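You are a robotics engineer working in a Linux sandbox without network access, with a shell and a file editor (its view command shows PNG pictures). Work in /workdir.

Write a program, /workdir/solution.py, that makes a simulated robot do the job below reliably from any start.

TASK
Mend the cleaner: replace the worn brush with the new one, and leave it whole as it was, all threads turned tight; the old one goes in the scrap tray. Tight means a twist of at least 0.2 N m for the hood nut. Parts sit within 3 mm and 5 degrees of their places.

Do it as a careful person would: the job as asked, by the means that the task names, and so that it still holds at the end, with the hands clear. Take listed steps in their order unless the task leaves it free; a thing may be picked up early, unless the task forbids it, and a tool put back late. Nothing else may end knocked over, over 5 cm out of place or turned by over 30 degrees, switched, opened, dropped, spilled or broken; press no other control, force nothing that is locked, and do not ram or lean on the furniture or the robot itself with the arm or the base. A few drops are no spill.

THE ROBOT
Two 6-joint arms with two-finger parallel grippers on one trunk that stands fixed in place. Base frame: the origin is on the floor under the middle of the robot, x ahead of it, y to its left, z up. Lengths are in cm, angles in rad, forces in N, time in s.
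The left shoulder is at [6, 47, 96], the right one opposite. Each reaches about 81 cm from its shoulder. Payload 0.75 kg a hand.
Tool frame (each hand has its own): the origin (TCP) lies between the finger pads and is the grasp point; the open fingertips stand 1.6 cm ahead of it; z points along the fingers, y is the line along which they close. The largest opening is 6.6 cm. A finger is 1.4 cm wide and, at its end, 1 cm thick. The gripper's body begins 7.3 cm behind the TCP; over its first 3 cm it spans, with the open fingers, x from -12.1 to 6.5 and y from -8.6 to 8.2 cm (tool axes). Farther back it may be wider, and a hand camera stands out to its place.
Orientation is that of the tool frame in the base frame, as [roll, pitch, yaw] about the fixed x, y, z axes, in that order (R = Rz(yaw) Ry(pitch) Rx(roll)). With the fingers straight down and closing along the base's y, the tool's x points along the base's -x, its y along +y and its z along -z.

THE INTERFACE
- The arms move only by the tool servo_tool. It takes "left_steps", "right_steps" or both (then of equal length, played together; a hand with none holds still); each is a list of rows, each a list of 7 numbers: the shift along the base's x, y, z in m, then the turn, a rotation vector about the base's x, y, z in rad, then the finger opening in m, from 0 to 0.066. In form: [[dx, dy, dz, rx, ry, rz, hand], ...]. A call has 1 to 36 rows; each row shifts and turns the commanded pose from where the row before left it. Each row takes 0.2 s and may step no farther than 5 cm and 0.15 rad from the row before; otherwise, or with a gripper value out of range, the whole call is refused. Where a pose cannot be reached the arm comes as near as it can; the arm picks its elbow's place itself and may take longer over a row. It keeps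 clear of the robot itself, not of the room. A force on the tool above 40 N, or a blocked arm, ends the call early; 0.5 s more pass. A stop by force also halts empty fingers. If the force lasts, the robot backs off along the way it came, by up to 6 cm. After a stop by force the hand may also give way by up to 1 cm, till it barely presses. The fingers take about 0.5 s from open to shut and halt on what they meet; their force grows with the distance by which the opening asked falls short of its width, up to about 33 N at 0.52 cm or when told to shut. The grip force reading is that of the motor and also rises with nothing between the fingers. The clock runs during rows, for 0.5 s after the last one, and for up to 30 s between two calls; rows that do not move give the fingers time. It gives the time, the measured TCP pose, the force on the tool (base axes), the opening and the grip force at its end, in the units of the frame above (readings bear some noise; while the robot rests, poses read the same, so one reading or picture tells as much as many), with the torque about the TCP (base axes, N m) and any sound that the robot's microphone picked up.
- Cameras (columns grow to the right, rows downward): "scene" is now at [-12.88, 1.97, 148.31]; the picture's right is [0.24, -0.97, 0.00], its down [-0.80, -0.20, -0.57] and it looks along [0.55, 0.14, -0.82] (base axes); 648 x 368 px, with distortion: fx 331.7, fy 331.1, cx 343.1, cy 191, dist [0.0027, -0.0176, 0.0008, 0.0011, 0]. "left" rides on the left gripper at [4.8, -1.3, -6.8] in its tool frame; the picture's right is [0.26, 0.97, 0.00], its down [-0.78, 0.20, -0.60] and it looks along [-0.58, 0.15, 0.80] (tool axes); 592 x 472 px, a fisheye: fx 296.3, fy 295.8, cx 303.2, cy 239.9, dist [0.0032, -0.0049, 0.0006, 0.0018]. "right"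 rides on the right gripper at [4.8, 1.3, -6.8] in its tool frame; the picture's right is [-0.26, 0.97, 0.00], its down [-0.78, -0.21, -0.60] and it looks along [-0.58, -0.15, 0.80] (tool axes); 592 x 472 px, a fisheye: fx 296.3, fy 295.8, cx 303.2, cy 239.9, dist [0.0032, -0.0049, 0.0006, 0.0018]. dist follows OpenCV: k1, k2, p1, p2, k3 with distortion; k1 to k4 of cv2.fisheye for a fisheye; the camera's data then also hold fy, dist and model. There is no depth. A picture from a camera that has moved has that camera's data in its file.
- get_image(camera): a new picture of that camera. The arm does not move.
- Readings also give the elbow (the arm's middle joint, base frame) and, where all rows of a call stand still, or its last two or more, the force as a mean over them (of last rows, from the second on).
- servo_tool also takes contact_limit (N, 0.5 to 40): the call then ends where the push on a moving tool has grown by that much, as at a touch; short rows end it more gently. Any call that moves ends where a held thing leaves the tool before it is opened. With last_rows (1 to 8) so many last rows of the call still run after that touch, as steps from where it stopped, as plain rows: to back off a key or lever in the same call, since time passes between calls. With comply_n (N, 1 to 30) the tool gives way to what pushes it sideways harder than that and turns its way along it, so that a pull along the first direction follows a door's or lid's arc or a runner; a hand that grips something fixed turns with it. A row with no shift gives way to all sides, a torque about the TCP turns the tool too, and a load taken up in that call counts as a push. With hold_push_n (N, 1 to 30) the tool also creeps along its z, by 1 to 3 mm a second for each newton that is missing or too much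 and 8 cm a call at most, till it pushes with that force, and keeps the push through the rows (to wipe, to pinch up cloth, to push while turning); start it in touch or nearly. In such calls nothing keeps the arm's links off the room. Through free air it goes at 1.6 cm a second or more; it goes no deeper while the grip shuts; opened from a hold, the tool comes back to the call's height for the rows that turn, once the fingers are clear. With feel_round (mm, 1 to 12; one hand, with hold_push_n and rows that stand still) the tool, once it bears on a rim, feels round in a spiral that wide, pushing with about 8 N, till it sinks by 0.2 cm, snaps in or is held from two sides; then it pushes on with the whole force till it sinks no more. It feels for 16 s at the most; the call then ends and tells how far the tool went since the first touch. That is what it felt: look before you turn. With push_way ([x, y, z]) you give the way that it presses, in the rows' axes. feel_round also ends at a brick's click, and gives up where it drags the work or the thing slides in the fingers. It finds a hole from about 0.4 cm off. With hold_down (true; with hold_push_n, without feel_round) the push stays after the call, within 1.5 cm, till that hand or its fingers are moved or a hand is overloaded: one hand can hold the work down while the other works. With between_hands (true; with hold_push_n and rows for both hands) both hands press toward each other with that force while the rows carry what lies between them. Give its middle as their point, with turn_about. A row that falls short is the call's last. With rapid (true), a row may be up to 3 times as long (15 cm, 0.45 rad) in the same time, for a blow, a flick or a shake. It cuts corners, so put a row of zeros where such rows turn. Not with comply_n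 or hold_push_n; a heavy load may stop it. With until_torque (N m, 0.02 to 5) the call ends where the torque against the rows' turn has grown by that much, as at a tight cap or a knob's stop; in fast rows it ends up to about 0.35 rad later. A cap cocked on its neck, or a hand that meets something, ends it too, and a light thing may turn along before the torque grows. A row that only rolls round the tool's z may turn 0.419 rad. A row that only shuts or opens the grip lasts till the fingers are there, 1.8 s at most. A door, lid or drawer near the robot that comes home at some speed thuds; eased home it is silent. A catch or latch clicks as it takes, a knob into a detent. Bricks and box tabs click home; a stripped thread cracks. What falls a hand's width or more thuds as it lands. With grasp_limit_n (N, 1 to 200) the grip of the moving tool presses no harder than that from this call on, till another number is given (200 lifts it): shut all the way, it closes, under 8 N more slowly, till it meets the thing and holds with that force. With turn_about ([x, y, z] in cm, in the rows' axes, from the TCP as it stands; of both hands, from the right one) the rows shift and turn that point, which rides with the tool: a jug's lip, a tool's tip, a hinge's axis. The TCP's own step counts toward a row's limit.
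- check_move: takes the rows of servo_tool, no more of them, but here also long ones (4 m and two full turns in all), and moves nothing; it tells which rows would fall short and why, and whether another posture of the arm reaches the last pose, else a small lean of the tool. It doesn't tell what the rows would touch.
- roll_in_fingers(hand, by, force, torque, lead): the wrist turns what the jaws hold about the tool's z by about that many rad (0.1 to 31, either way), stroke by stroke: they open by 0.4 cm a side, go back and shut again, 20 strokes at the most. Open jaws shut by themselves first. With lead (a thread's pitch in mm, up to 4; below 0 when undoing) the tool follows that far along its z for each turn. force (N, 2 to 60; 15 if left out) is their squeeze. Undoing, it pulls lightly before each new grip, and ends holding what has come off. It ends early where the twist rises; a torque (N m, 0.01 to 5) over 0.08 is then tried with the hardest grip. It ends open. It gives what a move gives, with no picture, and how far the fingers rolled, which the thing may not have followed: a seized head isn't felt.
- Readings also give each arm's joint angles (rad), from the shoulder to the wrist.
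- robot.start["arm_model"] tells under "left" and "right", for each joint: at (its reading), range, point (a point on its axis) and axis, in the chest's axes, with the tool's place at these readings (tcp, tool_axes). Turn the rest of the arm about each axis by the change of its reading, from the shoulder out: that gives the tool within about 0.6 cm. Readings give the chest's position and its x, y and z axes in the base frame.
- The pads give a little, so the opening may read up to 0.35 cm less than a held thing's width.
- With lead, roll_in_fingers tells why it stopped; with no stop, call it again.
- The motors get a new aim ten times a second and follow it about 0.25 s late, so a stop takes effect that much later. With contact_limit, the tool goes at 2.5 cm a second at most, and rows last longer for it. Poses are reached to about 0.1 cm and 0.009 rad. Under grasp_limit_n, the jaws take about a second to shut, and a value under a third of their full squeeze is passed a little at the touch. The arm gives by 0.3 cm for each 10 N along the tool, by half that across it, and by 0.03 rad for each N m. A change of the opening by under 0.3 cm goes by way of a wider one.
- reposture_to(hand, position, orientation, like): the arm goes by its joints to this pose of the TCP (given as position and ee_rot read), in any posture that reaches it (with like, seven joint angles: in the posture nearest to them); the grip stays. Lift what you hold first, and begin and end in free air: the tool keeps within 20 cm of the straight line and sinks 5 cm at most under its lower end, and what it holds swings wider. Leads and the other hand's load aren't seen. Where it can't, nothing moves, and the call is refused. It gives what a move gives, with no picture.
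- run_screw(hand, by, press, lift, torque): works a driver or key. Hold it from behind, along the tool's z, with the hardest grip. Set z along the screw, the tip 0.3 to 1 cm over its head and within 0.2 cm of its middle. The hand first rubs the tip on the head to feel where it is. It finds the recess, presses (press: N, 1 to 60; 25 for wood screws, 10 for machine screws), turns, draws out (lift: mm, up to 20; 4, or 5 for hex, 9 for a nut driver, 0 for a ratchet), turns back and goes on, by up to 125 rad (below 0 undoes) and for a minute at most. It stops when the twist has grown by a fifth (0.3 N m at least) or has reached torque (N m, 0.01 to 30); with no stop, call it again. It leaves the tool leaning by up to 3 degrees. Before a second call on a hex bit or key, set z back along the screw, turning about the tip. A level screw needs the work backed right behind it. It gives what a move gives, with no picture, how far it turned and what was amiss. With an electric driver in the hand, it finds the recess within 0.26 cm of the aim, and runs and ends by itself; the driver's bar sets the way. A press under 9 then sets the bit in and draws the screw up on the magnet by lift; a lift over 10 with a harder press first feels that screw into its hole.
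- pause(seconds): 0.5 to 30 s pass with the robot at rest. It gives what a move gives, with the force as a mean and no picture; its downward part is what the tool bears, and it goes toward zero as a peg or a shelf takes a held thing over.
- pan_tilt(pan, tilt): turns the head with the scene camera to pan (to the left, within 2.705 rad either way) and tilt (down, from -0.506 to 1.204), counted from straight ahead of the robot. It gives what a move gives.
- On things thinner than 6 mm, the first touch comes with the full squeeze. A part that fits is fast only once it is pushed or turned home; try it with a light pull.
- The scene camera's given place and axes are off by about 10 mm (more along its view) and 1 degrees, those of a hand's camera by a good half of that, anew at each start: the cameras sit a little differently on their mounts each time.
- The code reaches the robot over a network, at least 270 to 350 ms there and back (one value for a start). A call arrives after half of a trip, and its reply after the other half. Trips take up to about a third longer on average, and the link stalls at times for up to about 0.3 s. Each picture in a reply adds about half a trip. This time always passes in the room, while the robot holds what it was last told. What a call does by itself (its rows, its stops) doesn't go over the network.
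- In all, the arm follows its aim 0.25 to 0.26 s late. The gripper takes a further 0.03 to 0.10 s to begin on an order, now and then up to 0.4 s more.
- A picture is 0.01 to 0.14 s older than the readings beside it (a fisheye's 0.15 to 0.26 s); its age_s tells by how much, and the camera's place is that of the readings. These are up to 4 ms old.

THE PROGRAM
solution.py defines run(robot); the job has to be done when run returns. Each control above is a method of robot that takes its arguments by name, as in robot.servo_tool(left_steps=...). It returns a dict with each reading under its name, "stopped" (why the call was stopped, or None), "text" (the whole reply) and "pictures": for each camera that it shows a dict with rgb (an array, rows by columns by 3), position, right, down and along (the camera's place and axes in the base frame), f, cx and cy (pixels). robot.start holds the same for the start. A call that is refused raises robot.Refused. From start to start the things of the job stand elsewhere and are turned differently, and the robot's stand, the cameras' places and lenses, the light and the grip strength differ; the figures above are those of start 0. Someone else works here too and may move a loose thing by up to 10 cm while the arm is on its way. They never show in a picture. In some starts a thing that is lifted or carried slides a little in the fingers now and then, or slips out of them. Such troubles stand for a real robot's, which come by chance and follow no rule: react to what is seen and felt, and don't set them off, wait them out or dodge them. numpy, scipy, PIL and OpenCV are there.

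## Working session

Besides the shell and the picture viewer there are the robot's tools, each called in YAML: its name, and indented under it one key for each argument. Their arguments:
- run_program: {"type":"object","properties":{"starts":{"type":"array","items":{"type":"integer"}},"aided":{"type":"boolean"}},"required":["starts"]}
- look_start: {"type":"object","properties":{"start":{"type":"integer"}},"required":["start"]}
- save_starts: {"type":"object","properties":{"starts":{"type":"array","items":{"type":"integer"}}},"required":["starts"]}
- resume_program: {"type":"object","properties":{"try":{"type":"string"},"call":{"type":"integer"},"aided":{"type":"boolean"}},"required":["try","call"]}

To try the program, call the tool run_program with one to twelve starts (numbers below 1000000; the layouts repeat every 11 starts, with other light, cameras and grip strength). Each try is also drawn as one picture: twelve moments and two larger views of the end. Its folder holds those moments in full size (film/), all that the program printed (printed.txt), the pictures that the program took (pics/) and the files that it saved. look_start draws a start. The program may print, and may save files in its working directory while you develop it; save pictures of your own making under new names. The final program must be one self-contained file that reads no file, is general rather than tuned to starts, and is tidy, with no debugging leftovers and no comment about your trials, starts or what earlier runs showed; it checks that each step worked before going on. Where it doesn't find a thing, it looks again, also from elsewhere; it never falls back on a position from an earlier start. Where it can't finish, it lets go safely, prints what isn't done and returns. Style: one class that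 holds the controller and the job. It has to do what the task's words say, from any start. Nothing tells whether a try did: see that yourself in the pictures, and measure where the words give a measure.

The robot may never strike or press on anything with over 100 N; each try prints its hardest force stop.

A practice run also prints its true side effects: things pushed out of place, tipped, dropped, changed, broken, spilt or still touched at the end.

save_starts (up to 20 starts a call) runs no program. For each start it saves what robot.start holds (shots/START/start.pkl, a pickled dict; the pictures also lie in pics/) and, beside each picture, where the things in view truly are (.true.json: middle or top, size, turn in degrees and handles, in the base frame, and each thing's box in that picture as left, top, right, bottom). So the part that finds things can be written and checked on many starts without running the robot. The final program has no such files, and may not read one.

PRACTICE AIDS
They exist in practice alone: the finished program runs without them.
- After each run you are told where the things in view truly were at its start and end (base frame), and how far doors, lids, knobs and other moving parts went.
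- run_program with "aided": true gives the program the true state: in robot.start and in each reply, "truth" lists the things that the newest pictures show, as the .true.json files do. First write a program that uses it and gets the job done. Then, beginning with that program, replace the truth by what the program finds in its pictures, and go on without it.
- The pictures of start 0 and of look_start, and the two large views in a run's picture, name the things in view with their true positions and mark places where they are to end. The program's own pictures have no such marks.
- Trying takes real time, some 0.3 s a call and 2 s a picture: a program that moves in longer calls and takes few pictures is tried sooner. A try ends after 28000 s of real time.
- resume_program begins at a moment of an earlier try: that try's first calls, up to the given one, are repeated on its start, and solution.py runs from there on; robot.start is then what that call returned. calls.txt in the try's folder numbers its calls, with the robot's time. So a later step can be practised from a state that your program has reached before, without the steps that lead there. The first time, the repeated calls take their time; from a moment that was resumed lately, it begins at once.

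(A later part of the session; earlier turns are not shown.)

```bash
cd /workdir; sed -n 1,420p dev/body.py
```

```text
def gap_between(first, second):
    """A lower bound of the distance between two pieces in the same axes."""
    return max((b["corners"] @ a["faces"][:, :3].T + a["faces"][:, 3]).min(0).max()
               for a, b in ((first, second), (second, first)))


def placed(piece, pose):
    normals = piece["faces"][:, :3] @ pose[:3, :3].T
    return {"corners": apply(pose, piece["corners"]),
            "faces": np.c_[normals, piece["faces"][:, 3] - normals @ pose[:3, 3]]}


def corners_of(thing):
    return np.vstack([piece["corners"] for piece in thing.pieces])


def silhouette(thing, eye, depth):
    """Points of a thing's outline as seen from eye, in its axes, and steps of some depth outward from them."""
    points, _, outward, _, bounding = map(np.concatenate, zip(*(outline(piece, eye) for piece in thing.pieces)))
    for piece in thing.pieces:
        bounding &= ~screened(piece, eye, 2 * (points + depth * outward) - eye, 0)
    return points[bounding], depth * outward[bounding]


def top_of(thing):
    """The point over a thing's middle at the height of its highest corner."""
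    middle = apply(thing.pose, thing.pieces[0]["corners"].mean(0))
    return np.r_[middle[:2], apply(thing.pose, corners_of(thing))[:, 2].max()]


def levelled(thing):
    """The pose that a thing takes on the bench once it no longer leans on anything."""
    return thing.pose if thing.round else upright(*top_of(thing)[:2], 0, yaw_of(thing.pose))


def hold_of(thing, lean):
    """The grip's height, the fingertips' reach past it and its width, for a hand that leans on a thing."""
    leans, *columns = zip(*thing.grips)
    return [np.interp(abs(lean), leans, column) for column in columns]


def resting(thing, tilt=(0, 0)):
    """The pose of a thing that is tipped about its x and y and lies on the origin."""
    pose = frame(turn=(*tilt, 0)) @ frame(-thing.pieces[0]["corners"].mean(0))
    return frame(-UP * apply(pose, corners_of(thing))[:, 2].min()) @ pose


def fanned(thing, attitude, reach):
    """An attitude, turned about the vertical to either side, where that changes the thing's outline."""
    step = 0.25 if thing.round else 0.1
    count = 0 if thing.round and abs(attitude[2, 2]) > 0.9 else round(reach / step)
    return [upright(yaw=index * step) @ attitude for index in range(-count, count + 1)]


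def either_way(*tilts):
    return [(0, 0)] + [(sign * x, sign * y) for x, y in tilts for sign in (1, -1)]


def cuboid(xs, ys, zs):
    return solid(list(product(xs, ys, zs)))


def grid(centre, reach, step):
    """Points round a centre, out to reach (x, y, z)."""
    axes = [np.arange(-round(r / step), round(r / step) + 1) * step for r in reach]
    return np.stack(np.meshgrid(*axes), -1).reshape(-1, 3) + centre


def spread(*deviations):
    return np.diag(np.square(deviations))


# The cleaner's axes: origin on the bench under its middle, x along it, y towards the arm, z up. Lengths in cm.
STUD_X, STUD_TOP, SPINDLE_X, SPINDLE_TOP, CLEANER_TOP = 5.6, 12.0, 1.725, 9.9, 12.6
PITCH, THREAD = 0.1, 0.65
PULL = 3.8
# Readings of the wrist's torque (N m), which hold about 0.05 of friction: on the seat, jammed, tight, not to be passed.
SEATED_TORQUE, JAM_TORQUE, TIGHT_TORQUE, FULL_TORQUE = 0.14, 0.19, 0.27, 0.38

# seat: height of the underside when fitted; entry: that height when the holes meet their pins;
# grips: for some leans of the hand on the part (rad), the grip's height, the fingertips' reach past it, and its width;
# tilts: how it may come to lie, as turns about its x and y.
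BRUSH = dict(seat=4.4, entry=SPINDLE_TOP, round=True, tilts=either_way((0, QUARTER)),
             grips=[(0, 3.85, 0.4, 1.5), (0.5, 4.05, 0.4, 1.5), (0.6, 1.9, 0.8, 2.85), (1.6, 1.7, 0.8, 2.85)])
PLATE = dict(entry=STUD_TOP, round=False, tilts=either_way((0.4, 0), (0.8, 0), (1.4, 0), (0, 0.14), (0, 0.28), (0, 0.45)))
PARTS = {
    "base": dict(colour="grey", seat=0.0, round=False, pieces=[
        block(16.0, 8.4, -0.5, 4.3, fillet=0.55), cuboid((-10.3, 10.3), (-1.4, 1.4), (0, 0.4))] + [
        piece for side in (-1, 1) for piece in (
            drum(0.59, 4.3, 9.3, side * STUD_X), drum(0.25, 9.3, 11.95, side * STUD_X),
            drum(0.57, 4.3, 4.4, side * SPINDLE_X), drum(0.29, 4.4, 9.78, side * SPINDLE_X))]),
    "tray": dict(colour="gold", seat=0.0, entry=0.0, round=False, tilts=either_way(),
                 pieces=[block(9.0, 9.0, 0, 2.3, fillet=0.3)]),
    "brush": dict(BRUSH, colour="gold", pieces=[drum(1.5, 0, 2.97), drum(0.76, 2.97, 4.6, bore=0.38)]),
    "worn brush": dict(BRUSH, colour="grey", pieces=[drum(1.355, 0, 2.97), drum(0.76, 2.97, 4.6, bore=0.38)]),
    "bridge": dict(PLATE, colour="grey", seat=9.3, grips=[(0, 0.55, 0.4, 2.4), (0.8, 0.87, 0.4, 2.4)], pieces=[
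        block(13.2, 2.42, 0, 0.8, holes=[(x, 0.35) for x in (-STUD_X, -SPINDLE_X, SPINDLE_X, STUD_X)] + [(0, 0.58)])]),
    "guard": dict(PLATE, colour="red", seat=10.4, grips=[(0, 0.55, 0.4, 3.2), (0.8, 0.87, 0.4, 3.2)], pieces=[
        block(13.4, 3.2, 0, 0.8, holes=[(-STUD_X, 0.35), (STUD_X, 0.35), (0, 0.5)])]),
    "hood": dict(colour="grey", seat=4.3, entry=STUD_TOP - 5.8, round=False, tilts=either_way((0, 0.14), (0.2, 0)),
                 grips=[(0, 4.4, 0.4, 5.2), (0.8, 4.7, 0.4, 5.2)],
                 pieces=[block(14.6, 5.2, 0, 6.1, holes=[(-STUD_X, 0.375), (STUD_X, 0.375), (0, 0.8)])]),
    "nut": dict(colour="grey", seat=11.2, entry=STUD_TOP, round=True, tilts=either_way((0, QUARTER)) + [(0, np.pi)],
                grips=[(0, 0.9, 0.4, 2.5), (0.8, 1.2, 0.7, 2.5), (1.6, 0.9, 0.8, 2.5), (2.4, 0.5, 0.6, 2.5),
                       (3.1, 0.7, 0.4, 2.5)],
                pieces=[drum(1.26, 0.4, 1.4, bore=0.36), drum(0.65, 0, 0.4)]),
}

# The hand, in tool axes. A finger's y counts outward from its own face.
FINGERTIP = 1.6
HAND = [cuboid((-2.9, 2.9), (-8.6, 8.6), (-10.8, -7.3)), cuboid((2.9, 6.6), (-2.6, 0), (-10.2, -6.6)),
        cuboid((-12.1, -2.9), (-2.5, 2.5), (-15, -10)), cuboid((-3.8, 3.8), (-3.8, 3.8), (-23, -10.8))]
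FINGER_BULK = [[(x, y, 1.0) for x in (-0.8, 1.0) for y in (0, 1)]
               + [(x, y, z) for x in (-3.1, 3.1) for y in (0.5, 3) for z in (-5, -7.3)]]
FINGER_SHADE = [[(x, y, 1.62) for x in (-0.09, 0.91) for y in (0, 0.2)]
                + [(x, y, -4.6) for x in (-2.35, 2.25) for y in (0.6, 3)],
                [(x, y, z) for y in (0.6, 2.8) for x, z in (
                    (1.5, -2.6), (2.2, -3.0), (2.65, -3.8), (2.75, -7.5), (-2.3, -7.5), (-2.3, -4.6))]]
# A finger's outline in the hand's camera: from, to, outward, samples.
FINGER_EDGES = [((0.71, -0.007, 1.6), (0.11, -0.007, 1.6), (0, -1, 0), 8),
                ((-0.16, 0.016, 1.37), (-1.705, 0.458, -3.01), (-1, -1, 0), 30),
                ((0.946, 0.304, 1.355), (1.447, 1.358, -1.03), (0, 1, 1), 20)]

# The arm: its six joints among the seven readings; how far each sags, trails its command and gives for 1 N cm (rad).
JOINTS = [0, 1, 3, 4, 5, 6]
SAG = np.array([0.0, 21.0, 6.0, 0.0, 0.0, 0.0]) * 1e-3
FRICTION = np.array([2.7, 13.0, 4.4, 3.8, 4.5, 2.4]) * 1e-3
GIVE = np.array([10.0, 7.0, 5.5, 55.0, 18.0, 100.0]) * 1e-5
WRIST_TO_TCP, WRIST_REACH = 19.97, 59.0
TRUNK = cuboid((-25, 21), (-60, 60), (0, 85.5))
GENTLE_GRIP, FIRM_GRIP = 10, 200
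OPEN, CLEARANCE = 6.6, 1.6
ROLL_SPAN, LEAST_BEND, MAX_LEAN = 2.5, 0.3, 0.9
STANDBY = {"left": (30, 45, 112), "right": (25, -25, 108)}
TRIES, STROKES = 5, 16
TIP_ERROR, HELD_MARGIN = 0.6, 0.2
FAIR_MATCH, GOOD_MATCH, SURE_MATCH, CLOSE_MATCH = 0.45, 0.65, 0.75, 0.85
DOWN = frame(turn=(0, np.pi, 0))
ASIDE = upright(20, 9, 22) @ DOWN

# How far a thing may be from where it is thought to be, by where it is: shifts (cm) and turns (rad).
PLAY = {"fixed": spread(*[0.002] * 3, *[1e-4] * 3), "cleaner": spread(0.06, 0.06, 0.04, 0.002, 0.002, 0.008),
        "bench": spread(1.0, 1.0, 0.1, 0.005, 0.005, 0.2), "astray": spread(1.0, 1.0, 0.4, 0.1, 0.1, 0.2),
        "hand": spread(0.4, 0.05, 0.4, 0.015, 0.03, 0.02)}
LOOSE = ("bench", "astray")
BENCH = grid((0, 0, 0), (32, 24, 0), 1.0)
# Grades of a place for a part: cost, margin round the part, room and lean of the hand, and whether it spares others' places.
PARKING_GRADES = [(0, 2.2, 0.7, 0.06, True), (5, 1.4, 0.7, 0.06, True), (40, 1.0, 0.4, 0.13, True),
                  (80, 1.0, 0.4, 0.13, False), (120, 0.7, 0.15, 0.5, False)]
# Places from which to look over the bench: x, y and the wrist's roll.
LOOKOUTS = [(4, 2, 1.0), (-12, 8, 1.0), (18, 8, 1.0), (0, 6, -0.8), (0, 0, 2.4), (-14, 0, 2.4), (14, 2, 2.4), (-4, 2, -2.2)]


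class Mender:
    """Changes the cleaner's worn brush with the left arm, guided by the hand's camera."""

    def __init__(self, robot):
        self.robot = robot
        self.reading = robot.start
        model = robot.start["arm_model"]["left"]
        chest = np.array(robot.start["chest position"])
        self.zero = np.array(model["at"])[JOINTS]
        self.limits = np.array(model["range"])[JOINTS]
        self.pivots = np.array(model["point"])[JOINTS] + chest
        self.axes = unit(np.array(model["axis"])[JOINTS])
        self.tool = from_axes(model["tool_axes"], model["tcp"] + chest)
        self.mount = inv(self.tool) @ self.given_pose(robot.start["pictures"]["left"])
        self.casts = {camera: colour_cast(picture) for camera, picture in robot.start["pictures"].items()}
        self.opening = OPEN
        self.command, self.aim = self.joints, self.forward(self.joints)[0]
        self.drive = np.array([np.zeros(6), SAG, FRICTION])
        self.drive_doubt = spread(*[0.1] * 3, *[0.004] * 3, *(0.002 + 0.2 * SAG), *(0.3 * FRICTION))
        self.reset_model(np.eye(4))
        self.things, self.held = [], None
        self.free, self.foreign = np.zeros(len(BENCH), bool), np.zeros(len(BENCH), bool)
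        self.base = self.add("base", "fixed")
        self.hood, self.guard, self.bridge = (self.add(kind, "cleaner") for kind in ("hood", "guard", "bridge"))
        self.nuts = [self.add("nut", "cleaner", x) for x in (-STUD_X, STUD_X)]
        self.brushes = [self.add("brush", "cleaner", x) for x in (-SPINDLE_X, SPINDLE_X)]
        self.new_brush, self.tray, self.worn_brush = self.add("brush", None), self.add("tray", None), None

    def reset_model(self, stand):
        """Starts the arm's model afresh from a rough pose of the robot in the cleaner's axes."""
        self.stand = self.head = stand
        self.offsets, self.flange, self.last_seen_from = np.zeros(6), np.eye(4), self.joints
        self.doubt = spread(0.01, *[0.03] * 4, 0.02, 1.5, 1.5, 1.5, 0.04, *[0.04] * 3, *[0.004] * 3)

    def add(self, kind, place, x=0.0):
        thing = SimpleNamespace(kind=kind, place=place, spread=PLAY.get(place), parking=None, fallen=False, **PARTS[kind])
        thing.pose = thing.prior = thing.home = upright(x, 0, thing.seat)
        thing.width = hold_of(thing, 0)[2] if "grips" in PARTS[kind] else None
        self.things.append(thing)
        return thing

    def note(self, thing, place, pose):
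        """Notes where a thing is. The pose of one in the hand is in tool axes."""
        thing.place, thing.pose, thing.prior, thing.spread = place, pose, pose, PLAY.get(place)
        if place == "hand" or thing is self.held:
            self.held, thing.fallen = thing if place == "hand" else None, place is None

    # ---- Kinematics

    @property
    def joints(self):
        return np.array(self.reading["left_joint angles"])[JOINTS]

    @property
    def hand(self):
        return self.kinematics(self.joints)[0]

    def forward(self, joints):
        """The tool's pose in the base frame as the motors have it, with each joint's axis and pivot."""
        chain, axes, pivots = np.eye(4), [], []
        for axis, pivot, angle in zip(self.axes, self.pivots, joints - self.zero):
            axes.append(chain[:3, :3] @ axis)
            pivots.append(apply(chain, pivot))
            link = frame(turn=axis * angle)
            link[:3, 3] = pivot - link[:3, :3] @ pivot
            chain = chain @ link
        return chain @ self.tool, np.array(axes), np.array(pivots)

    def kinematics(self, joints, point=(0, 0, 0)):
        """The tool's true pose in the cleaner's axes, and the Jacobian of a point on it."""
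        pose, axes, pivots = self.forward(joints + self.offsets)
        pose = self.stand @ pose @ self.flange
        axes = axes @ self.stand[:3, :3].T
        return pose, np.c_[np.cross(axes, apply(pose, point) - apply(self.stand, pivots)), axes].T

    def solve(self, goal, joints):
        """Joint angles for a pose, or None where the arm can't take it."""
        for _ in range(40):
            pose, jacobian = self.kinematics(joints)
            error = between(pose, goal)
            if norm(error) < 1e-4:
                return joints if np.all(np.abs(joints - self.limits.mean(1)) < np.ptp(self.limits, 1) / 2 - 0.05) else None
            step = np.linalg.solve(jacobian, error)
            joints = joints + step / max(1, np.abs(step[:5]).max() / 0.2)
            joints[2] = max(joints[2], 0.1)
            joints[5] = (joints[5] + np.pi) % (2 * np.pi) - np.pi
        return None

    def within_reach(self, pose):
        """The pose, leaned towards the shoulder as far as the reach needs, about the grip or the held part's holes."""
        pivot = UP * (FINGERTIP - 0.4)
        if self.held:
            pivot = apply(self.held.pose, UP * (STUD_TOP - self.held.entry if self.held.kind == "hood" else 0))
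        centre = apply(pose, pivot)
        wrist, shoulder = apply(pose, -WRIST_TO_TCP * UP) - centre, apply(self.stand, self.pivots[1]) - centre
        least = (wrist @ wrist + shoulder @ shoulder - WRIST_REACH ** 2) / (2 * norm(wrist) * norm(shoulder))
        angle, widest = np.arccos(np.clip([unit(wrist) @ unit(shoulder), least], -1, 1))
        if angle <= widest:
            return pose
        return frame(centre, unit(np.cross(wrist, shoulder)) * (angle - widest)) @ frame(-centre) @ pose

    # ---- Motion

    def loads(self, joints):
        """The share of its full sag that each joint shows: the shoulder's grows as the arm stretches."""
        return np.array([1, norm((self.forward(joints)[2][4] - self.pivots[1])[:2]) / WRIST_REACH, 1, 1, 1, 1])

    def aim_for(self, joints):
        """The pose to command so that the arm, but for friction, rests at these joint angles."""
        drift, sag, _ = self.drive
        return moved(self.forward(joints - sag * self.loads(joints))[0], -drift)

    def send(self, commands, **options):
        """Plays joint commands, one a row. Tells whether they ran to the end."""
        for first in range(0, len(commands), 36):
            batch = commands[first:first + 36]
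            aims = [self.aim, *map(self.aim_for, batch)]
            rows = [[*(step[:3] / 100).tolist(), *step[3:].tolist(), self.opening / 100]
                    for step in map(between, aims, aims[1:])]
            self.reading = self.robot.servo_tool(left_steps=rows, **options)
            self.command, self.aim = batch[-1], aims[-1]
            if self.reading["stopped"]:
                self.command, self.aim = self.joints, self.aim_for(self.joints)
                self.drive_doubt[:6, :6] += spread(0.2, 0.2, 0.6, 0.015, 0.015, 0.01)
                return False
        return True

    def follow(self, path, free=True):
        """Leads each joint along a path by as much as its friction holds it back, then lets it rest there."""
        path = np.array([self.joints, *path])
        steps = np.diff(path, axis=0)
        ways = np.sign(steps) * (np.abs(steps).sum(0) > 0.25 * FRICTION)
        led = list(path[1:] + ways * self.drive[2])
        finished = self.send([path[0] + ways[0] * self.drive[2], *led, led[-1], led[-1], path[-1]])
        if self.held and not self.is_holding():
            raise RuntimeError(f"the {self.held.kind} left the fingers")
        if not finished:
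            raise RuntimeError(self.reading["stopped"])
        if free and norm(between(self.hand, self.kinematics(path[-1])[0])[:3]) > 2.5:
            self.send(path[::-1])
            raise RuntimeError("the arm fell short of its place")
        if free:
            self.learn_drive(path[-1], ways[-1], np.abs(path[-1] - path[0]))

    def learn_drive(self, goal, ways, travel):
        """Corrects the estimates of drift, sag and friction by where a move in free air ended (a Kalman filter)."""
        pose, axes, pivots = self.forward(goal)
        jacobian = np.c_[np.cross(axes, pose[:3, 3] - pivots), axes].T
        effects = np.c_[np.eye(6), jacobian * self.loads(goal), -jacobian * ways]
        self.drive_doubt += spread(*[0.015 + 0.1 * travel[:3].max()] * 3, *[0.0004] * 3, *(0.003 * travel[:5]), 0, *(0.01 * FRICTION))
        noise = spread(*[0.045] * 3, *[0.002] * 3) + jacobian @ spread(*(0.4 * FRICTION)) @ jacobian.T
        gain = self.drive_doubt @ effects.T @ inv(effects @ self.drive_doubt @ effects.T + noise)
        self.drive += (gain @ between(pose, self.forward(self.joints)[0])).reshape(3, 6)
        self.drive[2] = np.clip(self.drive[2], 0.5 * FRICTION, 1.6 * FRICTION)
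        self.drive_doubt -= gain @ effects @ self.drive_doubt

    def joints_for(self, pose, seed=None):
        joints = self.solve(self.within_reach(pose), self.joints if seed is None else seed)
        if joints is None:
            raise RuntimeError("a pose is out of the arm's reach")
        return joints

    @staticmethod
    def eased(rows):
        """Shares of a way, one a row, that start and end gently and step by 1 / rows at most."""
        count = int(np.ceil(rows)) + 2
        speeds = np.minimum(np.minimum(np.arange(1, count + 1), np.arange(count, 0, -1)), 3)
        return np.cumsum(speeds) / speeds.sum()

    def glide(self, goal, pace=1.5, free=True):
        """Moves along a straight line, by pace cm a row at most."""
        start = self.hand
        twist = between(start, goal)
        path = [self.joints]
        for share in self.eased(max(norm(twist[:3]) / pace, norm(twist[3:]) / 0.08)):
            path.append(self.joints_for(moved(start, twist * share), path[-1]))
        self.follow(path[1:], free)

    def settle(self, goal, aside=0.12, height=0.12):
        """Glides to a pose until the hand is within the given errors (cm) of it."""
        for attempt in range(9):
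            error = between(self.hand, self.within_reach(goal))
            slack = 1 + max(0, attempt - 3) / 5
            if norm(error[:2]) < aside * slack and abs(error[2]) < height * slack and norm(error[3:]) < 0.02 * slack:
                return
            self.glide(goal)
        raise RuntimeError("the hand didn't get to its place")

    def swing(self, goal):
        """Moves to a pose by the joints, which keeps the wrist's roll within its range."""
        start, end, path = self.joints, self.joints_for(goal), []
        if abs(end[5] - start[5]) > 1:
            path = [np.r_[start[:5], start[5] + (end[5] - start[5]) * share] for share in self.eased(abs(end[5] - start[5]) / 0.4)]
            start = path[-1]
        change = np.abs(end - start)
        rows = max(norm(goal[:3, 3] - self.hand[:3, 3]) / 3, norm(change[[0, 3, 5]], 1) / 0.12, change.max() / 0.1)
        self.follow(path + [start + (end - start) * share for share in self.eased(rows)])

    def at_safe_height(self, pose):
        """The pose, raised until the fingers and what they hold pass over the cleaner, even if the hand swings upright."""
        points = np.array([FINGERTIP * UP, *(apply(self.held.pose, corners_of(self.held)) if self.held else [])])
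        hanging = apply(pose, -WRIST_TO_TCP * UP)[2] - WRIST_TO_TCP - points[:, 2].max()
        return frame(UP * max(0, CLEANER_TOP + 2 - min(hanging, *apply(pose, points)[:, 2]))) @ pose

    def rise(self):
        raised = self.at_safe_height(self.hand)
        if raised[2, 3] > self.hand[2, 3] + 0.5:
            self.glide(raised, free=False)

    def travel(self, goal):
        """Goes up, across and down to a pose."""
        self.rise()
        raised = self.at_safe_height(goal)
        self.swing(raised)
        if raised[2, 3] > goal[2, 3]:
            self.glide(goal, pace=2.5)

    def set_fingers(self, opening, force=FIRM_GRIP):
        self.opening = min(opening, OPEN)
        self.reading = self.robot.servo_tool(left_steps=[[0.0] * 6 + [self.opening / 100]], grasp_limit_n=force)

    def open_for(self, thing):
        if self.opening != min(thing.width + CLEARANCE, OPEN):
            self.set_fingers(thing.width + CLEARANCE)

    def is_holding(self, thing=None):
        return self.opening == 0 and -0.5 < self.reading["left_finger_gap"] - (thing or self.held).width < 0.35

    def roll(self, angle, step=0.4, **options):
        """Rolls the wrist to an angle. Tells whether it got there."""
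        start = self.command
        rows = int(np.ceil(abs(angle - start[5]) / step))
        return self.send([np.r_[start[:5], roll] for roll in np.linspace(start[5], angle, rows + 1)], **options)

    def stand_by(self, side):
        """Takes an arm out of the way, fingers down. This also makes its commanded pose known."""
        self.reading = self.robot.reposture_to(hand=side, position=list(STANDBY[side]), orientation=[np.pi, 0.0, np.pi],
                                               like=self.robot.start[f"{side}_joint angles"])
        if side == "left":
            self.command, self.aim = self.joints, frame(STANDBY[side]) @ DOWN

    # ---- Seeing

    @staticmethod
    def given_pose(picture):
        return from_axes([picture["right"], picture["down"], picture["along"]], picture["position"])

    def take_picture(self, camera="left"):
        picture = dict(self.robot.get_image(camera=camera)["pictures"][camera])
        picture["tone"], picture["cast"] = np.sqrt(picture["rgb"].astype(np.float32) / 255 + 0.01), self.casts[camera]
        picture["pose"] = self.hand @ self.mount if camera == "left" else self.head @ self.given_pose(picture)
        return picture

    @staticmethod
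    def fingers(shapes, opening):
        return [solid((np.array(shape) + [0, opening / 2, 0]) * [1, side, 1]) for shape in shapes for side in (-1, 1)]

    def hand_in(self, picture):
        return picture["pose"] @ inv(self.mount) if picture and picture["model"] == "fisheye" else self.hand

    def world_pose(self, thing, picture=None):
        return self.hand_in(picture) @ thing.pose if thing is self.held else thing.pose

    def screens(self, picture):
        """Every piece that may hide another in a picture: its owner, the piece, its pose and a margin."""
```

```bash
cd /workdir; sed -n 421,880p dev/body.py
```

```text
        found = [(thing, piece, self.world_pose(thing, picture), -0.03)
                 for thing in self.things if thing.place for piece in thing.pieces]
        if picture["model"] == "fisheye":
            fingers = self.fingers(FINGER_SHADE, self.reading["left_finger_gap"])
            return found + [(None, piece, self.hand_in(picture), 0.1) for piece in fingers]
        return found + [(None, piece, self.hand, 0.5) for piece in HAND + self.fingers(FINGER_BULK, self.opening)]

    def colours(self, picture, *ignore):
        """Each pixel's colour, and how red, gold, grey or like the bench it is; NaN where something known is in front."""
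        logs = log_colours(picture) - picture["cast"]
        hidden = ~in_picture(picture, np.moveaxis(np.indices(logs.shape[:2])[::-1], 0, -1), margin=2)
        known = np.zeros(hidden.shape, np.uint8)
        for owner, piece, pose, _ in self.screens(picture):
            corners = apply(inv(picture["pose"]) @ pose, piece["corners"])
            if owner is None or (not any(owner is thing for thing in ignore) and corners[:, 2].min() > 0):
                pixels = project(picture, np.linspace(corners[:, None], corners, 5).reshape(-1, 3))
                cv2.fillConvexPoly(known, cv2.convexHull(pixels.round().astype(np.int32)), 1)
        logs[hidden | (known > 0)] = np.nan
        red = np.clip((logs[..., 0] - logs[..., 1] - 0.45) / 0.2, 0, 1)
        gold = np.clip((logs[..., 1] - logs[..., 2] - 0.35) / 0.2, 0, 1) * (1 - red)
        around = self.seen_at(picture, logs, BENCH[np.all(np.abs(BENCH) < (24, 16, 1), 1)])
        around = np.vstack([around[np.isfinite(around[:, 0])], np.log([100, 130, 150])])
        warmth = around[:, 0] - around[:, 2]
        bench = np.median(around[warmth <= np.quantile(warmth, 0.2) + 0.1], 0).astype(np.float32)
        warmer, greener, darker = np.moveaxis((logs - bench) @ np.float32([[1, -0.5, 0], [0, 1, -1], [-1, -0.5, 0]]), -1, 0)
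        green = np.clip((greener - 0.12) / 0.1, 0, 1)
        other = np.clip(np.max([(warmer - 0.08) / 0.14, green, (darker - 0.7) / 0.3], 0), 0, 1)
        grey = other * (1 - red) * (1 - gold) * (1 - green)
        return {"any": logs, "red": red, "gold": gold, "grey": grey, "bench": 1 - other}

    @staticmethod
    def seen_at(picture, image, points):
        pixels = project(picture, apply(inv(picture["pose"]), points))
        return sample(image, pixels.reshape(len(points), -1, 2), (np.nan,) * 3).reshape(pixels.shape[:-1] + image.shape[2:])

    def search(self, picture, image, thing, centres, attitudes):
        """A few poses at which a thing's outline parts its colour in image from the rest, the best first.

        In an image of full colours, any step across the outline counts.
        """
        corners, depth, found = corners_of(thing), 0.35 if picture["model"] == "fisheye" else 0.55, []
        if image.ndim == 2:
            nearby = cv2.dilate(np.nan_to_num(image), np.ones((15, 15)))
            step = np.ptp(corners, 0)[:2].min() / 3
            probes = grid(apply(attitudes[0], corners.mean(0)), (step, step, 0), step)
            centres = centres[np.any(self.seen_at(picture, nearby, centres[:, None] + probes) > 0.5, 1)]
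        cells = np.unique(np.round(centres / (3 if thing.round else 6)), axis=0, return_inverse=True)[1].ravel()
        for cell, attitude in product(np.unique(cells), attitudes):
            spots = centres[cells == cell]
            points, steps = silhouette(thing, apply(inv(frame(spots.mean(0)) @ attitude), picture["pose"][:3, 3]), depth)
            points, steps = spots[:, None] + apply(attitude, points), steps @ attitude[:3, :3].T
            inner, outer = self.seen_at(picture, image, points - steps), self.seen_at(picture, image, points + steps)
            contrast = inner - outer if image.ndim == 2 else np.minimum(norm(inner - outer, axis=-1) / 0.3, 1)
            weights = (steps @ np.c_[attitude[:3, 1], np.cross(attitude[:3, 1], UP)]) ** 2
            weights /= weights.sum(0) + 1e-9
            scores = np.mean(np.nan_to_num(contrast) @ weights / np.maximum(np.isfinite(contrast) @ weights, 0.6), 1)
            if scores.max() > 0.35:
                found.append((scores.max(), frame(spots[scores >= scores.max() - 0.01].mean(0)) @ attitude))
        poses = []
        for _, pose in sorted(found, key=lambda hit: -hit[0]):
            if len(poses) < 4 and all(norm(pose[:3, 3] - other[:3, 3]) > 2 for other in poses):
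                poses.append(pose)
        return poses

    def fit(self, picture, camera_spread, things, first_reach, prior=None):
        """Fits the camera's pose and those of the things to their edges, sought within first_reach pixels.

        Returns the camera's spread and the match: the share of the edges found, for the direction in which it is least.
        """
        priors = [picture["pose"] if prior is None else prior] + [thing.prior for thing in things]
        firmness = block_diag(*map(inv, [camera_spread] + [thing.spread for thing in things]))
        for reach in [*np.geomspace(first_reach, 2, 3 + int(first_reach / 3)).round(), 2]:
            poses = [picture["pose"]] + [thing.pose for thing in things]
            normal, pull = firmness.copy(), firmness @ np.concatenate([*map(between, poses, priors)])
            screens, eye = self.screens(picture), picture["pose"][:3, 3]
            shown, found = 2.0 * np.eye(2), np.eye(2)
            for index, thing in enumerate(things, 1):
                pose = self.world_pose(thing, picture)
                points, tangents, outward = self.visible_edges(picture, thing, pose, screens)
                if not len(points):
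                    continue
                view = inv(picture["pose"]) @ pose
                offset, weight, scale = match_edges(
                    picture, apply(view, points), tangents @ view[:3, :3].T, outward @ view[:3, :3].T, reach)
                push = outward @ thing.pose[:3, :3].T
                hits = push[(weight > 0.25) & (np.abs(offset) < 1.3), :2]
                shown, found = shown + push[:, :2].T @ push[:, :2], found + hits.T @ hits
                rows = np.zeros((len(points), len(pull)))
                rows[:, 6 * index:6 * index + 6] = np.c_[push, np.cross(points @ thing.pose[:3, :3].T, push)]
                if thing is not self.held:
                    rows[:, :6] = -np.c_[push, np.cross(apply(pose, points) - eye, push)]
                rows *= scale[:, None]
                weight = weight / (1 + (offset / max(0.6, reach / 3)) ** 2) / max(1.0, reach / 3) ** 2
                normal += rows.T @ (rows * weight[:, None])
                pull += rows.T @ (weight * offset)
            covariance = inv(normal)
            twists = (covariance @ pull).reshape(-1, 6)
            picture["pose"] = moved(picture["pose"], twists[0])
            for thing, twist in zip(things, twists[1:]):
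                thing.pose = moved(thing.pose, twist)
        return covariance[:6, :6], eigh(found, shown)[0][0]

    def fit_cleaner(self, picture, camera_spread, first_reach, prior=None, shifts=((0, 0, 0),)):
        """Fits the camera to the cleaner and the parts on it, from the best of some shifted starts."""
        marks = [thing for thing in self.things if thing.place in ("fixed", "cleaner")]
        start, fits = picture["pose"], []
        for shift in shifts:
            picture["pose"] = frame(shift) @ start
            for thing in marks:
                thing.pose = thing.prior
            after, match = self.fit(picture, camera_spread, marks, first_reach, prior)
            fits.append((match, after, picture["pose"], [thing.pose for thing in marks]))
            if match > CLOSE_MATCH:
                break
        picture["match"], after, picture["pose"], poses = max(fits, key=lambda fit: fit[0])
        for thing, pose in zip(marks, poses):
            thing.pose = pose
        return after

    @staticmethod
    def visible_edges(picture, thing, pose, screens):
        """Points, tangents and outward directions, in the thing's axes, of those of its edges that the picture shows."""
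        eye = picture["pose"][:3, 3]
        parts = [outline(piece, apply(inv(pose), eye)) for piece in thing.pieces]
        points, tangents, outward, seen, _ = map(np.concatenate, zip(*parts))
        owners = np.repeat([id(piece) for piece in thing.pieces], [len(part[0]) for part in parts])
        world = apply(pose, points)
        seen &= in_picture(picture, project(picture, apply(inv(picture["pose"]), world)))
        if thing.kind in ("base", "hood"):
            seen &= points[:, 2] > 0.6
        for owner, piece, place, margin in screens:
            check = seen & ((owner is not thing) | (owners != id(piece)))
            if owner and owner is not thing and owner.place == "hand":
                margin = HELD_MARGIN
            seen[check] = ~screened(piece, apply(inv(place), eye), apply(inv(place), world[check]), margin)
        return points[seen], tangents[seen], outward[seen]

    def calibrate_camera(self):
        """Finds how the camera sits on the hand from the outlines of the fingers at several openings."""
        views, fits = [], []
        for opening in (5.0, 3.5, 2.0, OPEN):
            self.set_fingers(opening)
            edges = []
            for side, (index, (start, end, outward, count)) in product((-1, 1), enumerate(FINGER_EDGES)):
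                if side > 0 or index == 2 or opening > (6.0, 3.4)[index]:
                    points = np.linspace(start, end, count) + [0, opening / 2, 0]
                    edges.append(np.c_[points, np.tile([*unit(points[1] - points[0]), *outward], (count, 1))]
                                 * np.tile([1, side, 1], 3))
            views.append((self.take_picture(), *np.split(np.vstack(edges), 3, axis=1)))
        for shift in sorted(grid(0, (2, 2, 2), 1), key=norm):
            fits.append(self.fit_mount(views, frame(shift) @ self.mount))
            if fits[-1][0] > CLOSE_MATCH:
                break
        match, mount = max(fits, key=lambda fit: fit[0])
        if match < GOOD_MATCH:
            raise RuntimeError("the fingers weren't made out in the hand's camera")
        self.mount = mount

    def fit_mount(self, views, mount):
        """Fits the camera's pose on the hand to the fingers' edges. Returns the share of them found, and the pose."""
        prior = inv(spread(0.8, 0.8, 0.8, 0.02, 0.02, 0.02))
        for reach in (35, 25, 15, 8, 5, 3, 2, 2):
            normal, pull, found = prior.copy(), prior @ between(mount, self.mount), []
            for picture, points, tangents, outward in views:
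                rays, turn = points - mount[:3, 3], mount[:3, :3]
                across = unit(np.cross(tangents, rays))
                across *= np.sign(np.sum(across * outward, 1))[:, None]
                offset, weight, scale = match_edges(picture, rays @ turn, tangents @ turn, across @ turn, reach, True)
                found.append((weight > 0.25) & (np.abs(offset) < 1))
                rows = -np.c_[across, np.cross(rays, across)] * scale[:, None]
                weight = weight / (1 + (offset / max(0.5, reach / 3)) ** 2) / max(0.7, reach / 3) ** 2
                normal += rows.T @ (rows * weight[:, None])
                pull += rows.T @ (weight * offset)
            mount = moved(mount, np.linalg.solve(normal, pull))
        return np.concatenate(found).mean(), mount

    def look(self, reach=7, picture=None):
        """Measures the cleaner and the held part in a new picture, and corrects the arm's model by it.

        The model is a Kalman filter over the joints' offsets, the robot's stand and the hand's seat on the wrist.
        """
        picture = picture or self.take_picture()
        self.doubt[:6, :6] += spread(*(0.0005 + 0.004 * np.abs(self.joints - self.last_seen_from)))
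        self.last_seen_from = self.joints
        hand, jacobian = self.kinematics(self.joints, self.mount[:3, 3])
        expected, axes = hand @ self.mount, hand[:3, :3].T
        effects = np.c_[jacobian, np.eye(6)[:, :3], np.r_[np.cross(UP, expected[:3, 3]), UP],
                        np.c_[axes, 0 * axes].T, np.c_[np.cross(axes, expected[:3, 3] - hand[:3, 3]), axes].T]
        before = effects @ self.doubt @ effects.T + spread(*[0.03] * 3, *[0.0012] * 3)
        after = self.fit_cleaner(picture, before, reach, expected)
        if picture["match"] < FAIR_MATCH:
            picture["pose"] = expected
            after = self.fit_cleaner(picture, before, 2 * reach)
        if picture["match"] < FAIR_MATCH:
            picture["pose"] = expected
        else:
            gain = self.doubt @ effects.T @ inv(before)
            change = gain @ between(expected, picture["pose"])
            self.doubt -= gain @ (before - after) @ gain.T
            self.offsets += change[:6]
            self.stand = upright(*change[6:10]) @ self.stand
            self.flange = self.flange @ frame(change[10:13], change[13:])
        if self.held:
            self.measure_held(picture)
        return picture

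    def measure_held(self, picture):
        """Fits the held part's pose in the fingers, also where it has slid."""
        thing, start, fits = self.held, self.held.pose, []
        for along, deeper in product((0, -0.5, 0.5), (0, 0.4, 0.8)):
            thing.pose = frame((along, 0, deeper)) @ start
            fits.append((self.fit(picture, PLAY["fixed"], [thing], 10)[1], thing.pose))
            if fits[-1][0] > GOOD_MATCH:
                break
        thing.match, pose = max(fits, key=lambda fit: fit[0])
        thing.pose = pose if thing.match > FAIR_MATCH else start

    # ---- Finding

    def find_cleaner(self):
        """Finds the cleaner from the head, then closely from the hand. Failing that, tries from other places."""
        pan, tilt = self.robot.start["head pan, tilt"]
        for turn in (0.0, 0.15, -0.15, 0.5, -0.5, 0.9, -0.9):
            if turn:
                self.stand_by("left")
                self.robot.pan_tilt(pan=pan + turn, tilt=tilt)
            if self.sight_cleaner_from_head() and self.sight_cleaner_from_hand(np.clip(4 * turn, -1, 1)):
                return
        raise RuntimeError("the cleaner wasn't found")

    def shifts_to_try(self, picture, nearer, along):
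        """Shifts of the camera that the guard's colour leaves in doubt: towards the guard, and along it."""
        ray = unit(self.guard.home[:3, 3] - picture["pose"][:3, 3])
        return [depth * ray + (x, 0, 0) for depth, x in product(nearer, along)]

    def sight_cleaner_from_head(self):
        """Tries the largest red patches for the guard, and sets the cleaner's axes by the one whose edges fit."""
        self.reset_model(np.eye(4))
        picture = self.take_picture("scene")
        given = picture["pose"]
        red = self.colours(picture, *self.things)["red"]
        _, _, stats, middles = cv2.connectedComponentsWithStats((red > 0.5).astype(np.uint8))
        for u, v in middles[1:][np.argsort(-stats[1:, cv2.CC_STAT_AREA])[:4]]:
            picture["pose"] = given
            ray = np.array([(u - picture["cx"]) / picture["f"], (v - picture["cy"]) / picture["fy"], 1])
            centres = apply(given, np.arange(60, 130, 3)[:, None] * ray)[:, None] + grid(-0.4 * UP, (0.8, 0.8, 0), 0.4)
            poses = self.search(picture, red, self.guard, centres.reshape(-1, 3),
                                [upright(yaw=yaw) for yaw in np.arange(0, np.pi, 0.1)])
            if not poses:
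                continue
            pose = poses[0] @ upright(yaw=np.pi if apply(inv(poses[0]), self.pivots[1])[1] < 0 else 0)
            picture["pose"] = self.guard.home @ inv(pose) @ given
            self.fit_cleaner(picture, spread(20, 20, 20, 1e-4, 1e-4, 0.2), 6,
                             shifts=self.shifts_to_try(picture, (0, 8, -8, 16), (0, -1.5, 1.5)))
            if picture["match"] > GOOD_MATCH:
                self.reset_model(picture["pose"] @ inv(given))
                self.map_bench(picture)
                return True
        return False

    def sight_cleaner_from_hand(self, turn):
        """Corrects the cleaner's axes by the guard, then calibrates the arm's model on several views of the cleaner."""
        self.swing(upright(-5, 3, CLEANER_TOP + 10, turn) @ DOWN)
        picture = self.take_picture()
        centres = grid(self.guard.home[:3, 3], (7, 7, 0), 0.5)[:, None] + grid(0, (0, 0, 6), 1)
        poses = self.search(picture, self.colours(picture, *self.things)["red"], self.guard, centres.reshape(-1, 3),
                            [upright(yaw=yaw) for yaw in np.linspace(-0.24, 0.24, 9)])
        if not poses:
            return False
        picture["pose"] = self.guard.home @ inv(poses[0]) @ picture["pose"]
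        shifts = self.shifts_to_try(picture, (1.5, 0, 3, -1.5), sorted(np.linspace(-3, 3, 11), key=abs))
        self.fit_cleaner(picture, spread(3, 3, 3, 0.06, 0.06, 0.06), 14, shifts=shifts)
        if picture["match"] < GOOD_MATCH:
            return False
        seen = picture["pose"] @ inv(self.mount)
        self.stand = frame(seen[:3, 3] - self.hand[:3, 3]) @ self.stand
        shifts = self.kinematics(self.joints)[1][:3]
        self.doubt[:6, :6] = inv(inv(self.doubt[:6, :6]) + shifts.T @ shifts / TIP_ERROR ** 2)
        self.look(picture=picture)
        for x, y, z, yaw in ((-3, -1, 6, 1.2), (3, -1, 5, 2.2), (-3, 4, 4, -0.8)):
            self.swing(upright(x, y, CLEANER_TOP + z, yaw) @ DOWN)
            picture = self.look(reach=10)
            if picture["match"] < GOOD_MATCH:
                self.glide(frame(UP * 5) @ self.hand)
                return False
        return True

    def scene_view(self):
        """A picture from the head with the arm out of the way. The head's pose is fitted to the cleaner anew."""
        self.travel(ASIDE)
        picture = self.take_picture("scene")
        self.fit_cleaner(picture, spread(1.2, 1.2, 1.2, 0.015, 0.015, 0.015), 3, self.stand @ self.given_pose(picture))
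        if picture["match"] > FAIR_MATCH:
            self.head = picture["pose"] @ inv(self.given_pose(picture))
        picture["pose"] = self.head @ self.given_pose(picture)
        return picture

    def map_bench(self, picture):
        """Notes where a picture from the head shows the bench bare. Returns where it shows something unknown."""
        bare = self.seen_at(picture, self.colours(picture)["bench"], BENCH)
        self.free = np.where(np.isnan(bare), self.free, bare > 0.5)
        return np.isfinite(bare) & ~self.free

    def try_at(self, thing, place, pose, picture):
        """Supposes a thing at a pose, fits it to a picture from there and tells the match.

        A fit that sinks into the bench is drawn back towards the camera; one on few edges is no proof.
        """
        self.note(thing, place, pose)
        ray = picture["pose"][:3, 3] - pose[:3, 3]
        reach = np.clip(0.6 * picture["f"] / norm(ray), 3, 14 if place == "astray" else 7)
        match = self.fit(picture, PLAY["fixed"], [thing], reach)[1]
        if place == "astray":
            depth = max(0, -0.15 - apply(thing.pose, corners_of(thing))[:, 2].min())
            thing.pose = frame(ray * depth / max(ray[2], 1)) @ thing.pose
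        if min(gap_between(placed(piece, thing.pose), self.base.pieces[0]) for piece in thing.pieces) < -0.7:
            return 0.0
        shown = len(self.visible_edges(picture, thing, thing.pose, self.screens(picture))[0])
        return match if shown > 15 else min(match, 0.5)

    def guesses(self, thing, picture, far):
        """Places and poses at which a picture may show a loose thing, the plainest first."""
        place, known = thing.place, thing.pose
        colour = self.colours(picture, thing)[thing.colour]
        if place in LOOSE:
            yield place, known
            for pose in self.search(picture, colour, thing, grid(known[:3, 3], (2.4, 2.4, 0), 0.3),
                                    fanned(thing, frame(-known[:3, 3]) @ known, 0.4))[:1]:
                yield place, pose
        if not far:
            return
        bench, base = grid(0, (32, 24, 0), 0.4), corners_of(self.base).max(0)
        bench = bench[np.any(np.abs(bench[:, :2]) > base[:2] + [-1.5, 0.8], 1) & ~self.foreign[KDTree(BENCH).query(bench)[1]]]
        hits = self.search(picture, colour, thing, bench, fanned(thing, upright(yaw=yaw_of(known)), QUARTER))
        for pose in hits[:None if thing.fallen else 2]:
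            yield "bench", pose
        if not thing.fallen:
            return
        regions = [(colour, hit, (2.4, 2.4, 0)) for hit in hits]
        if picture["model"] == "fisheye":
            yield "astray", thing.home
            under = [other for other in self.things if other.place in ("fixed", "cleaner") and not other.round]
            colours = self.colours(picture, thing, *under)["any"]
            regions += [(colours, frame(thing.seat * UP), (8, 4, 0))] if thing.round else [
                (colours, frame(height * UP), (3, 4, 0)) for height in (thing.seat, thing.entry)]
        for (image, middle, reach), tilt in product(regions, thing.tilts):
            attitudes = fanned(thing, upright(yaw=yaw_of(middle)) @ resting(thing, tilt), QUARTER if thing.round else 0.3)
            for pose in self.search(picture, image, thing, grid(middle[:3, 3], reach, 0.3), attitudes)[:1 + 2 * thing.round]:
                yield "astray", pose

    def spot(self, thing, picture, far=True, favour=0.2):
        """Seeks a loose thing in a picture, with some favour for where it was last. Tells whether it is seen."""
        place, known, fits = thing.place, thing.pose, []
        for guess in self.guesses(thing, picture, far):
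            match = self.try_at(thing, *guess, picture)
            nearby = place in LOOSE and norm(between(known, thing.pose) * [1, 1, 1, 3, 3, 0]) < 2
            if match > (FAIR_MATCH if nearby else GOOD_MATCH):
                fits.append((match + nearby * favour, match, thing.place, thing.pose))
            if match > (CLOSE_MATCH if thing.fallen else SURE_MATCH):
                break
        _, thing.match, *found = max(fits, key=lambda fit: fit[0], default=(0, 0, place, known))
        self.note(thing, *found)
        return bool(fits)

    def find(self, thing):
        """Makes sure of a loose thing's place from right over it. Where it isn't there, looks from elsewhere."""
        if thing.place and self.sight(thing):
            return
        for lookout in ["here", "head", *LOOKOUTS]:
            if lookout in LOOKOUTS:
                thing.fallen = True
                self.travel(self.rolled(upright(*lookout[:2], CLEANER_TOP + 8) @ DOWN, lookout[2]))
            picture = self.scene_view() if lookout == "head" else self.look()
            for other in self.things:
                if other.place in LOOSE and other is not thing:
                    self.spot(other, picture, far=False)
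            if self.spot(thing, picture) and self.sight(thing):
                return
        raise RuntimeError(f"the {thing.kind} wasn't found")

    def sight(self, thing):
        """Goes over a loose thing and looks at it, until it is seen where it was thought to be."""
        for _ in range(3):
            before = thing.pose
            self.travel(self.at_safe_height(frame(top_of(thing) + 7 * UP) @ DOWN))
            seen = self.spot(thing, self.look(), favour=0.03 if thing.fallen else 0.2)
            if not seen or (thing.fallen and thing.match < GOOD_MATCH):
                break
            if norm(between(before, thing.pose)[:3]) < 2:
                return True
        self.note(thing, None, thing.pose)
        return False

    # ---- Planning

    def obstacles(self, ignore=None):
        """The pieces of all things but one, where they stand."""
        return [placed(piece, thing.pose) for thing in self.things for piece in thing.pieces
                if thing.place not in (None, "hand") and thing is not ignore]

    def room(self, hand, opening, obstacles):
        """The least distance from the hand to some pieces and to the robot's trunk; 0 where it would touch the bench."""
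        own = [placed(piece, hand) for piece in HAND + self.fingers(FINGER_BULK, opening)]
        if min(piece["corners"][:, 2].min() for piece in own) < 0.3:
            return 0.0
        return min(gap_between(piece, other) for piece, other in product(own, [*obstacles, placed(TRUNK, self.stand)]))

    def can_take(self, pose):
        """Whether the arm reaches from a little under a pose up to the safe height, with its wrist well bent."""
        goals = (frame(-1.2 * UP) @ pose, self.at_safe_height(pose))
        postures = (self.solve(self.within_reach(goal), self.joints) for goal in goals)
        return all(joints is not None and joints[4] > LEAST_BEND and abs(joints[5]) < ROLL_SPAN + 0.2 for joints in postures)

    def plainest(self, poses, openings, ignore, axis=UP, skew=0.25):
        """Of some poses of the hand, the one most along an axis that is in reach and clear of all things but one.

        The reach may lean the hand by up to skew more. None if there is no such pose.
        """
        options, cramped, obstacles = [], [], self.obstacles(ignore)
        for pose, opening in zip(poses, np.broadcast_to(openings, len(poses))):
            reached = self.within_reach(pose)
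            forced, slant = np.arccos(np.clip([reached[:3, 2], -axis] @ pose[:3, 2], -1, 1))
            if forced < skew and -pose[2, 2] > np.cos(MAX_LEAN):
                options.append((5 * forced + slant + 0.05 * norm(between(DOWN, pose)[3:]), pose, reached, opening))
        for _, pose, reached, opening in sorted(options, key=lambda option: option[0]):
            room = self.room(reached, opening, obstacles)
            if room > 0.1 and self.can_take(pose):
                if room > 0.55:
                    return pose
                cramped.append((room, pose))
        return max(cramped, key=lambda option: option[0], default=(0, None))[1]

    @staticmethod
    def grip_pose(thing, yaw=0.0, lean=0.0):
        """The hand's pose in a thing's axes when it holds it."""
        height, depth, _ = hold_of(thing, lean)
        aside = 0.05 if thing.kind == "nut" and abs(lean) < 0.2 else 0.35
        return upright(z=height, yaw=yaw) @ DOWN @ frame(turn=(0, lean, 0)) @ frame((-aside, 0, depth - FINGERTIP))

    @staticmethod
    def turns(thing):
        """The turns about its z that leave a thing's shape as it is."""
        return np.arange(24) * np.pi / 12 if thing.round else (0, np.pi)

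    def choose_grip(self, thing, pose):
        """The hand's pose in the axes of a thing at a pose, or None. Takes a tipped part so that it can be set up.

        Where the hood stands close to something, it is taken higher up, with the hand tipped away from that.
        """
        steps = round(10 * thing.grips[-1][0])
        choices = list(product(self.turns(thing), np.arange(-steps, steps + 1) / 10))
        grips = [pose @ self.grip_pose(thing, yaw, lean) for yaw, lean in choices]
        openings = [hold_of(thing, lean)[2] + CLEARANCE for _, lean in choices]
        hand = self.plainest(grips, openings, thing, pose[:3, 2])
        if hand is None and thing is self.hood:
            hand = self.plainest([grip @ frame(-0.8 * UP, (roll, 0, 0)) for grip in grips for roll in (0, -0.15, 0.15)],
                                 OPEN, thing, pose[:3, 2])
        return None if hand is None else inv(pose) @ hand

    def choose_turn(self, places, tilts=((0, 0),), support=None):
```

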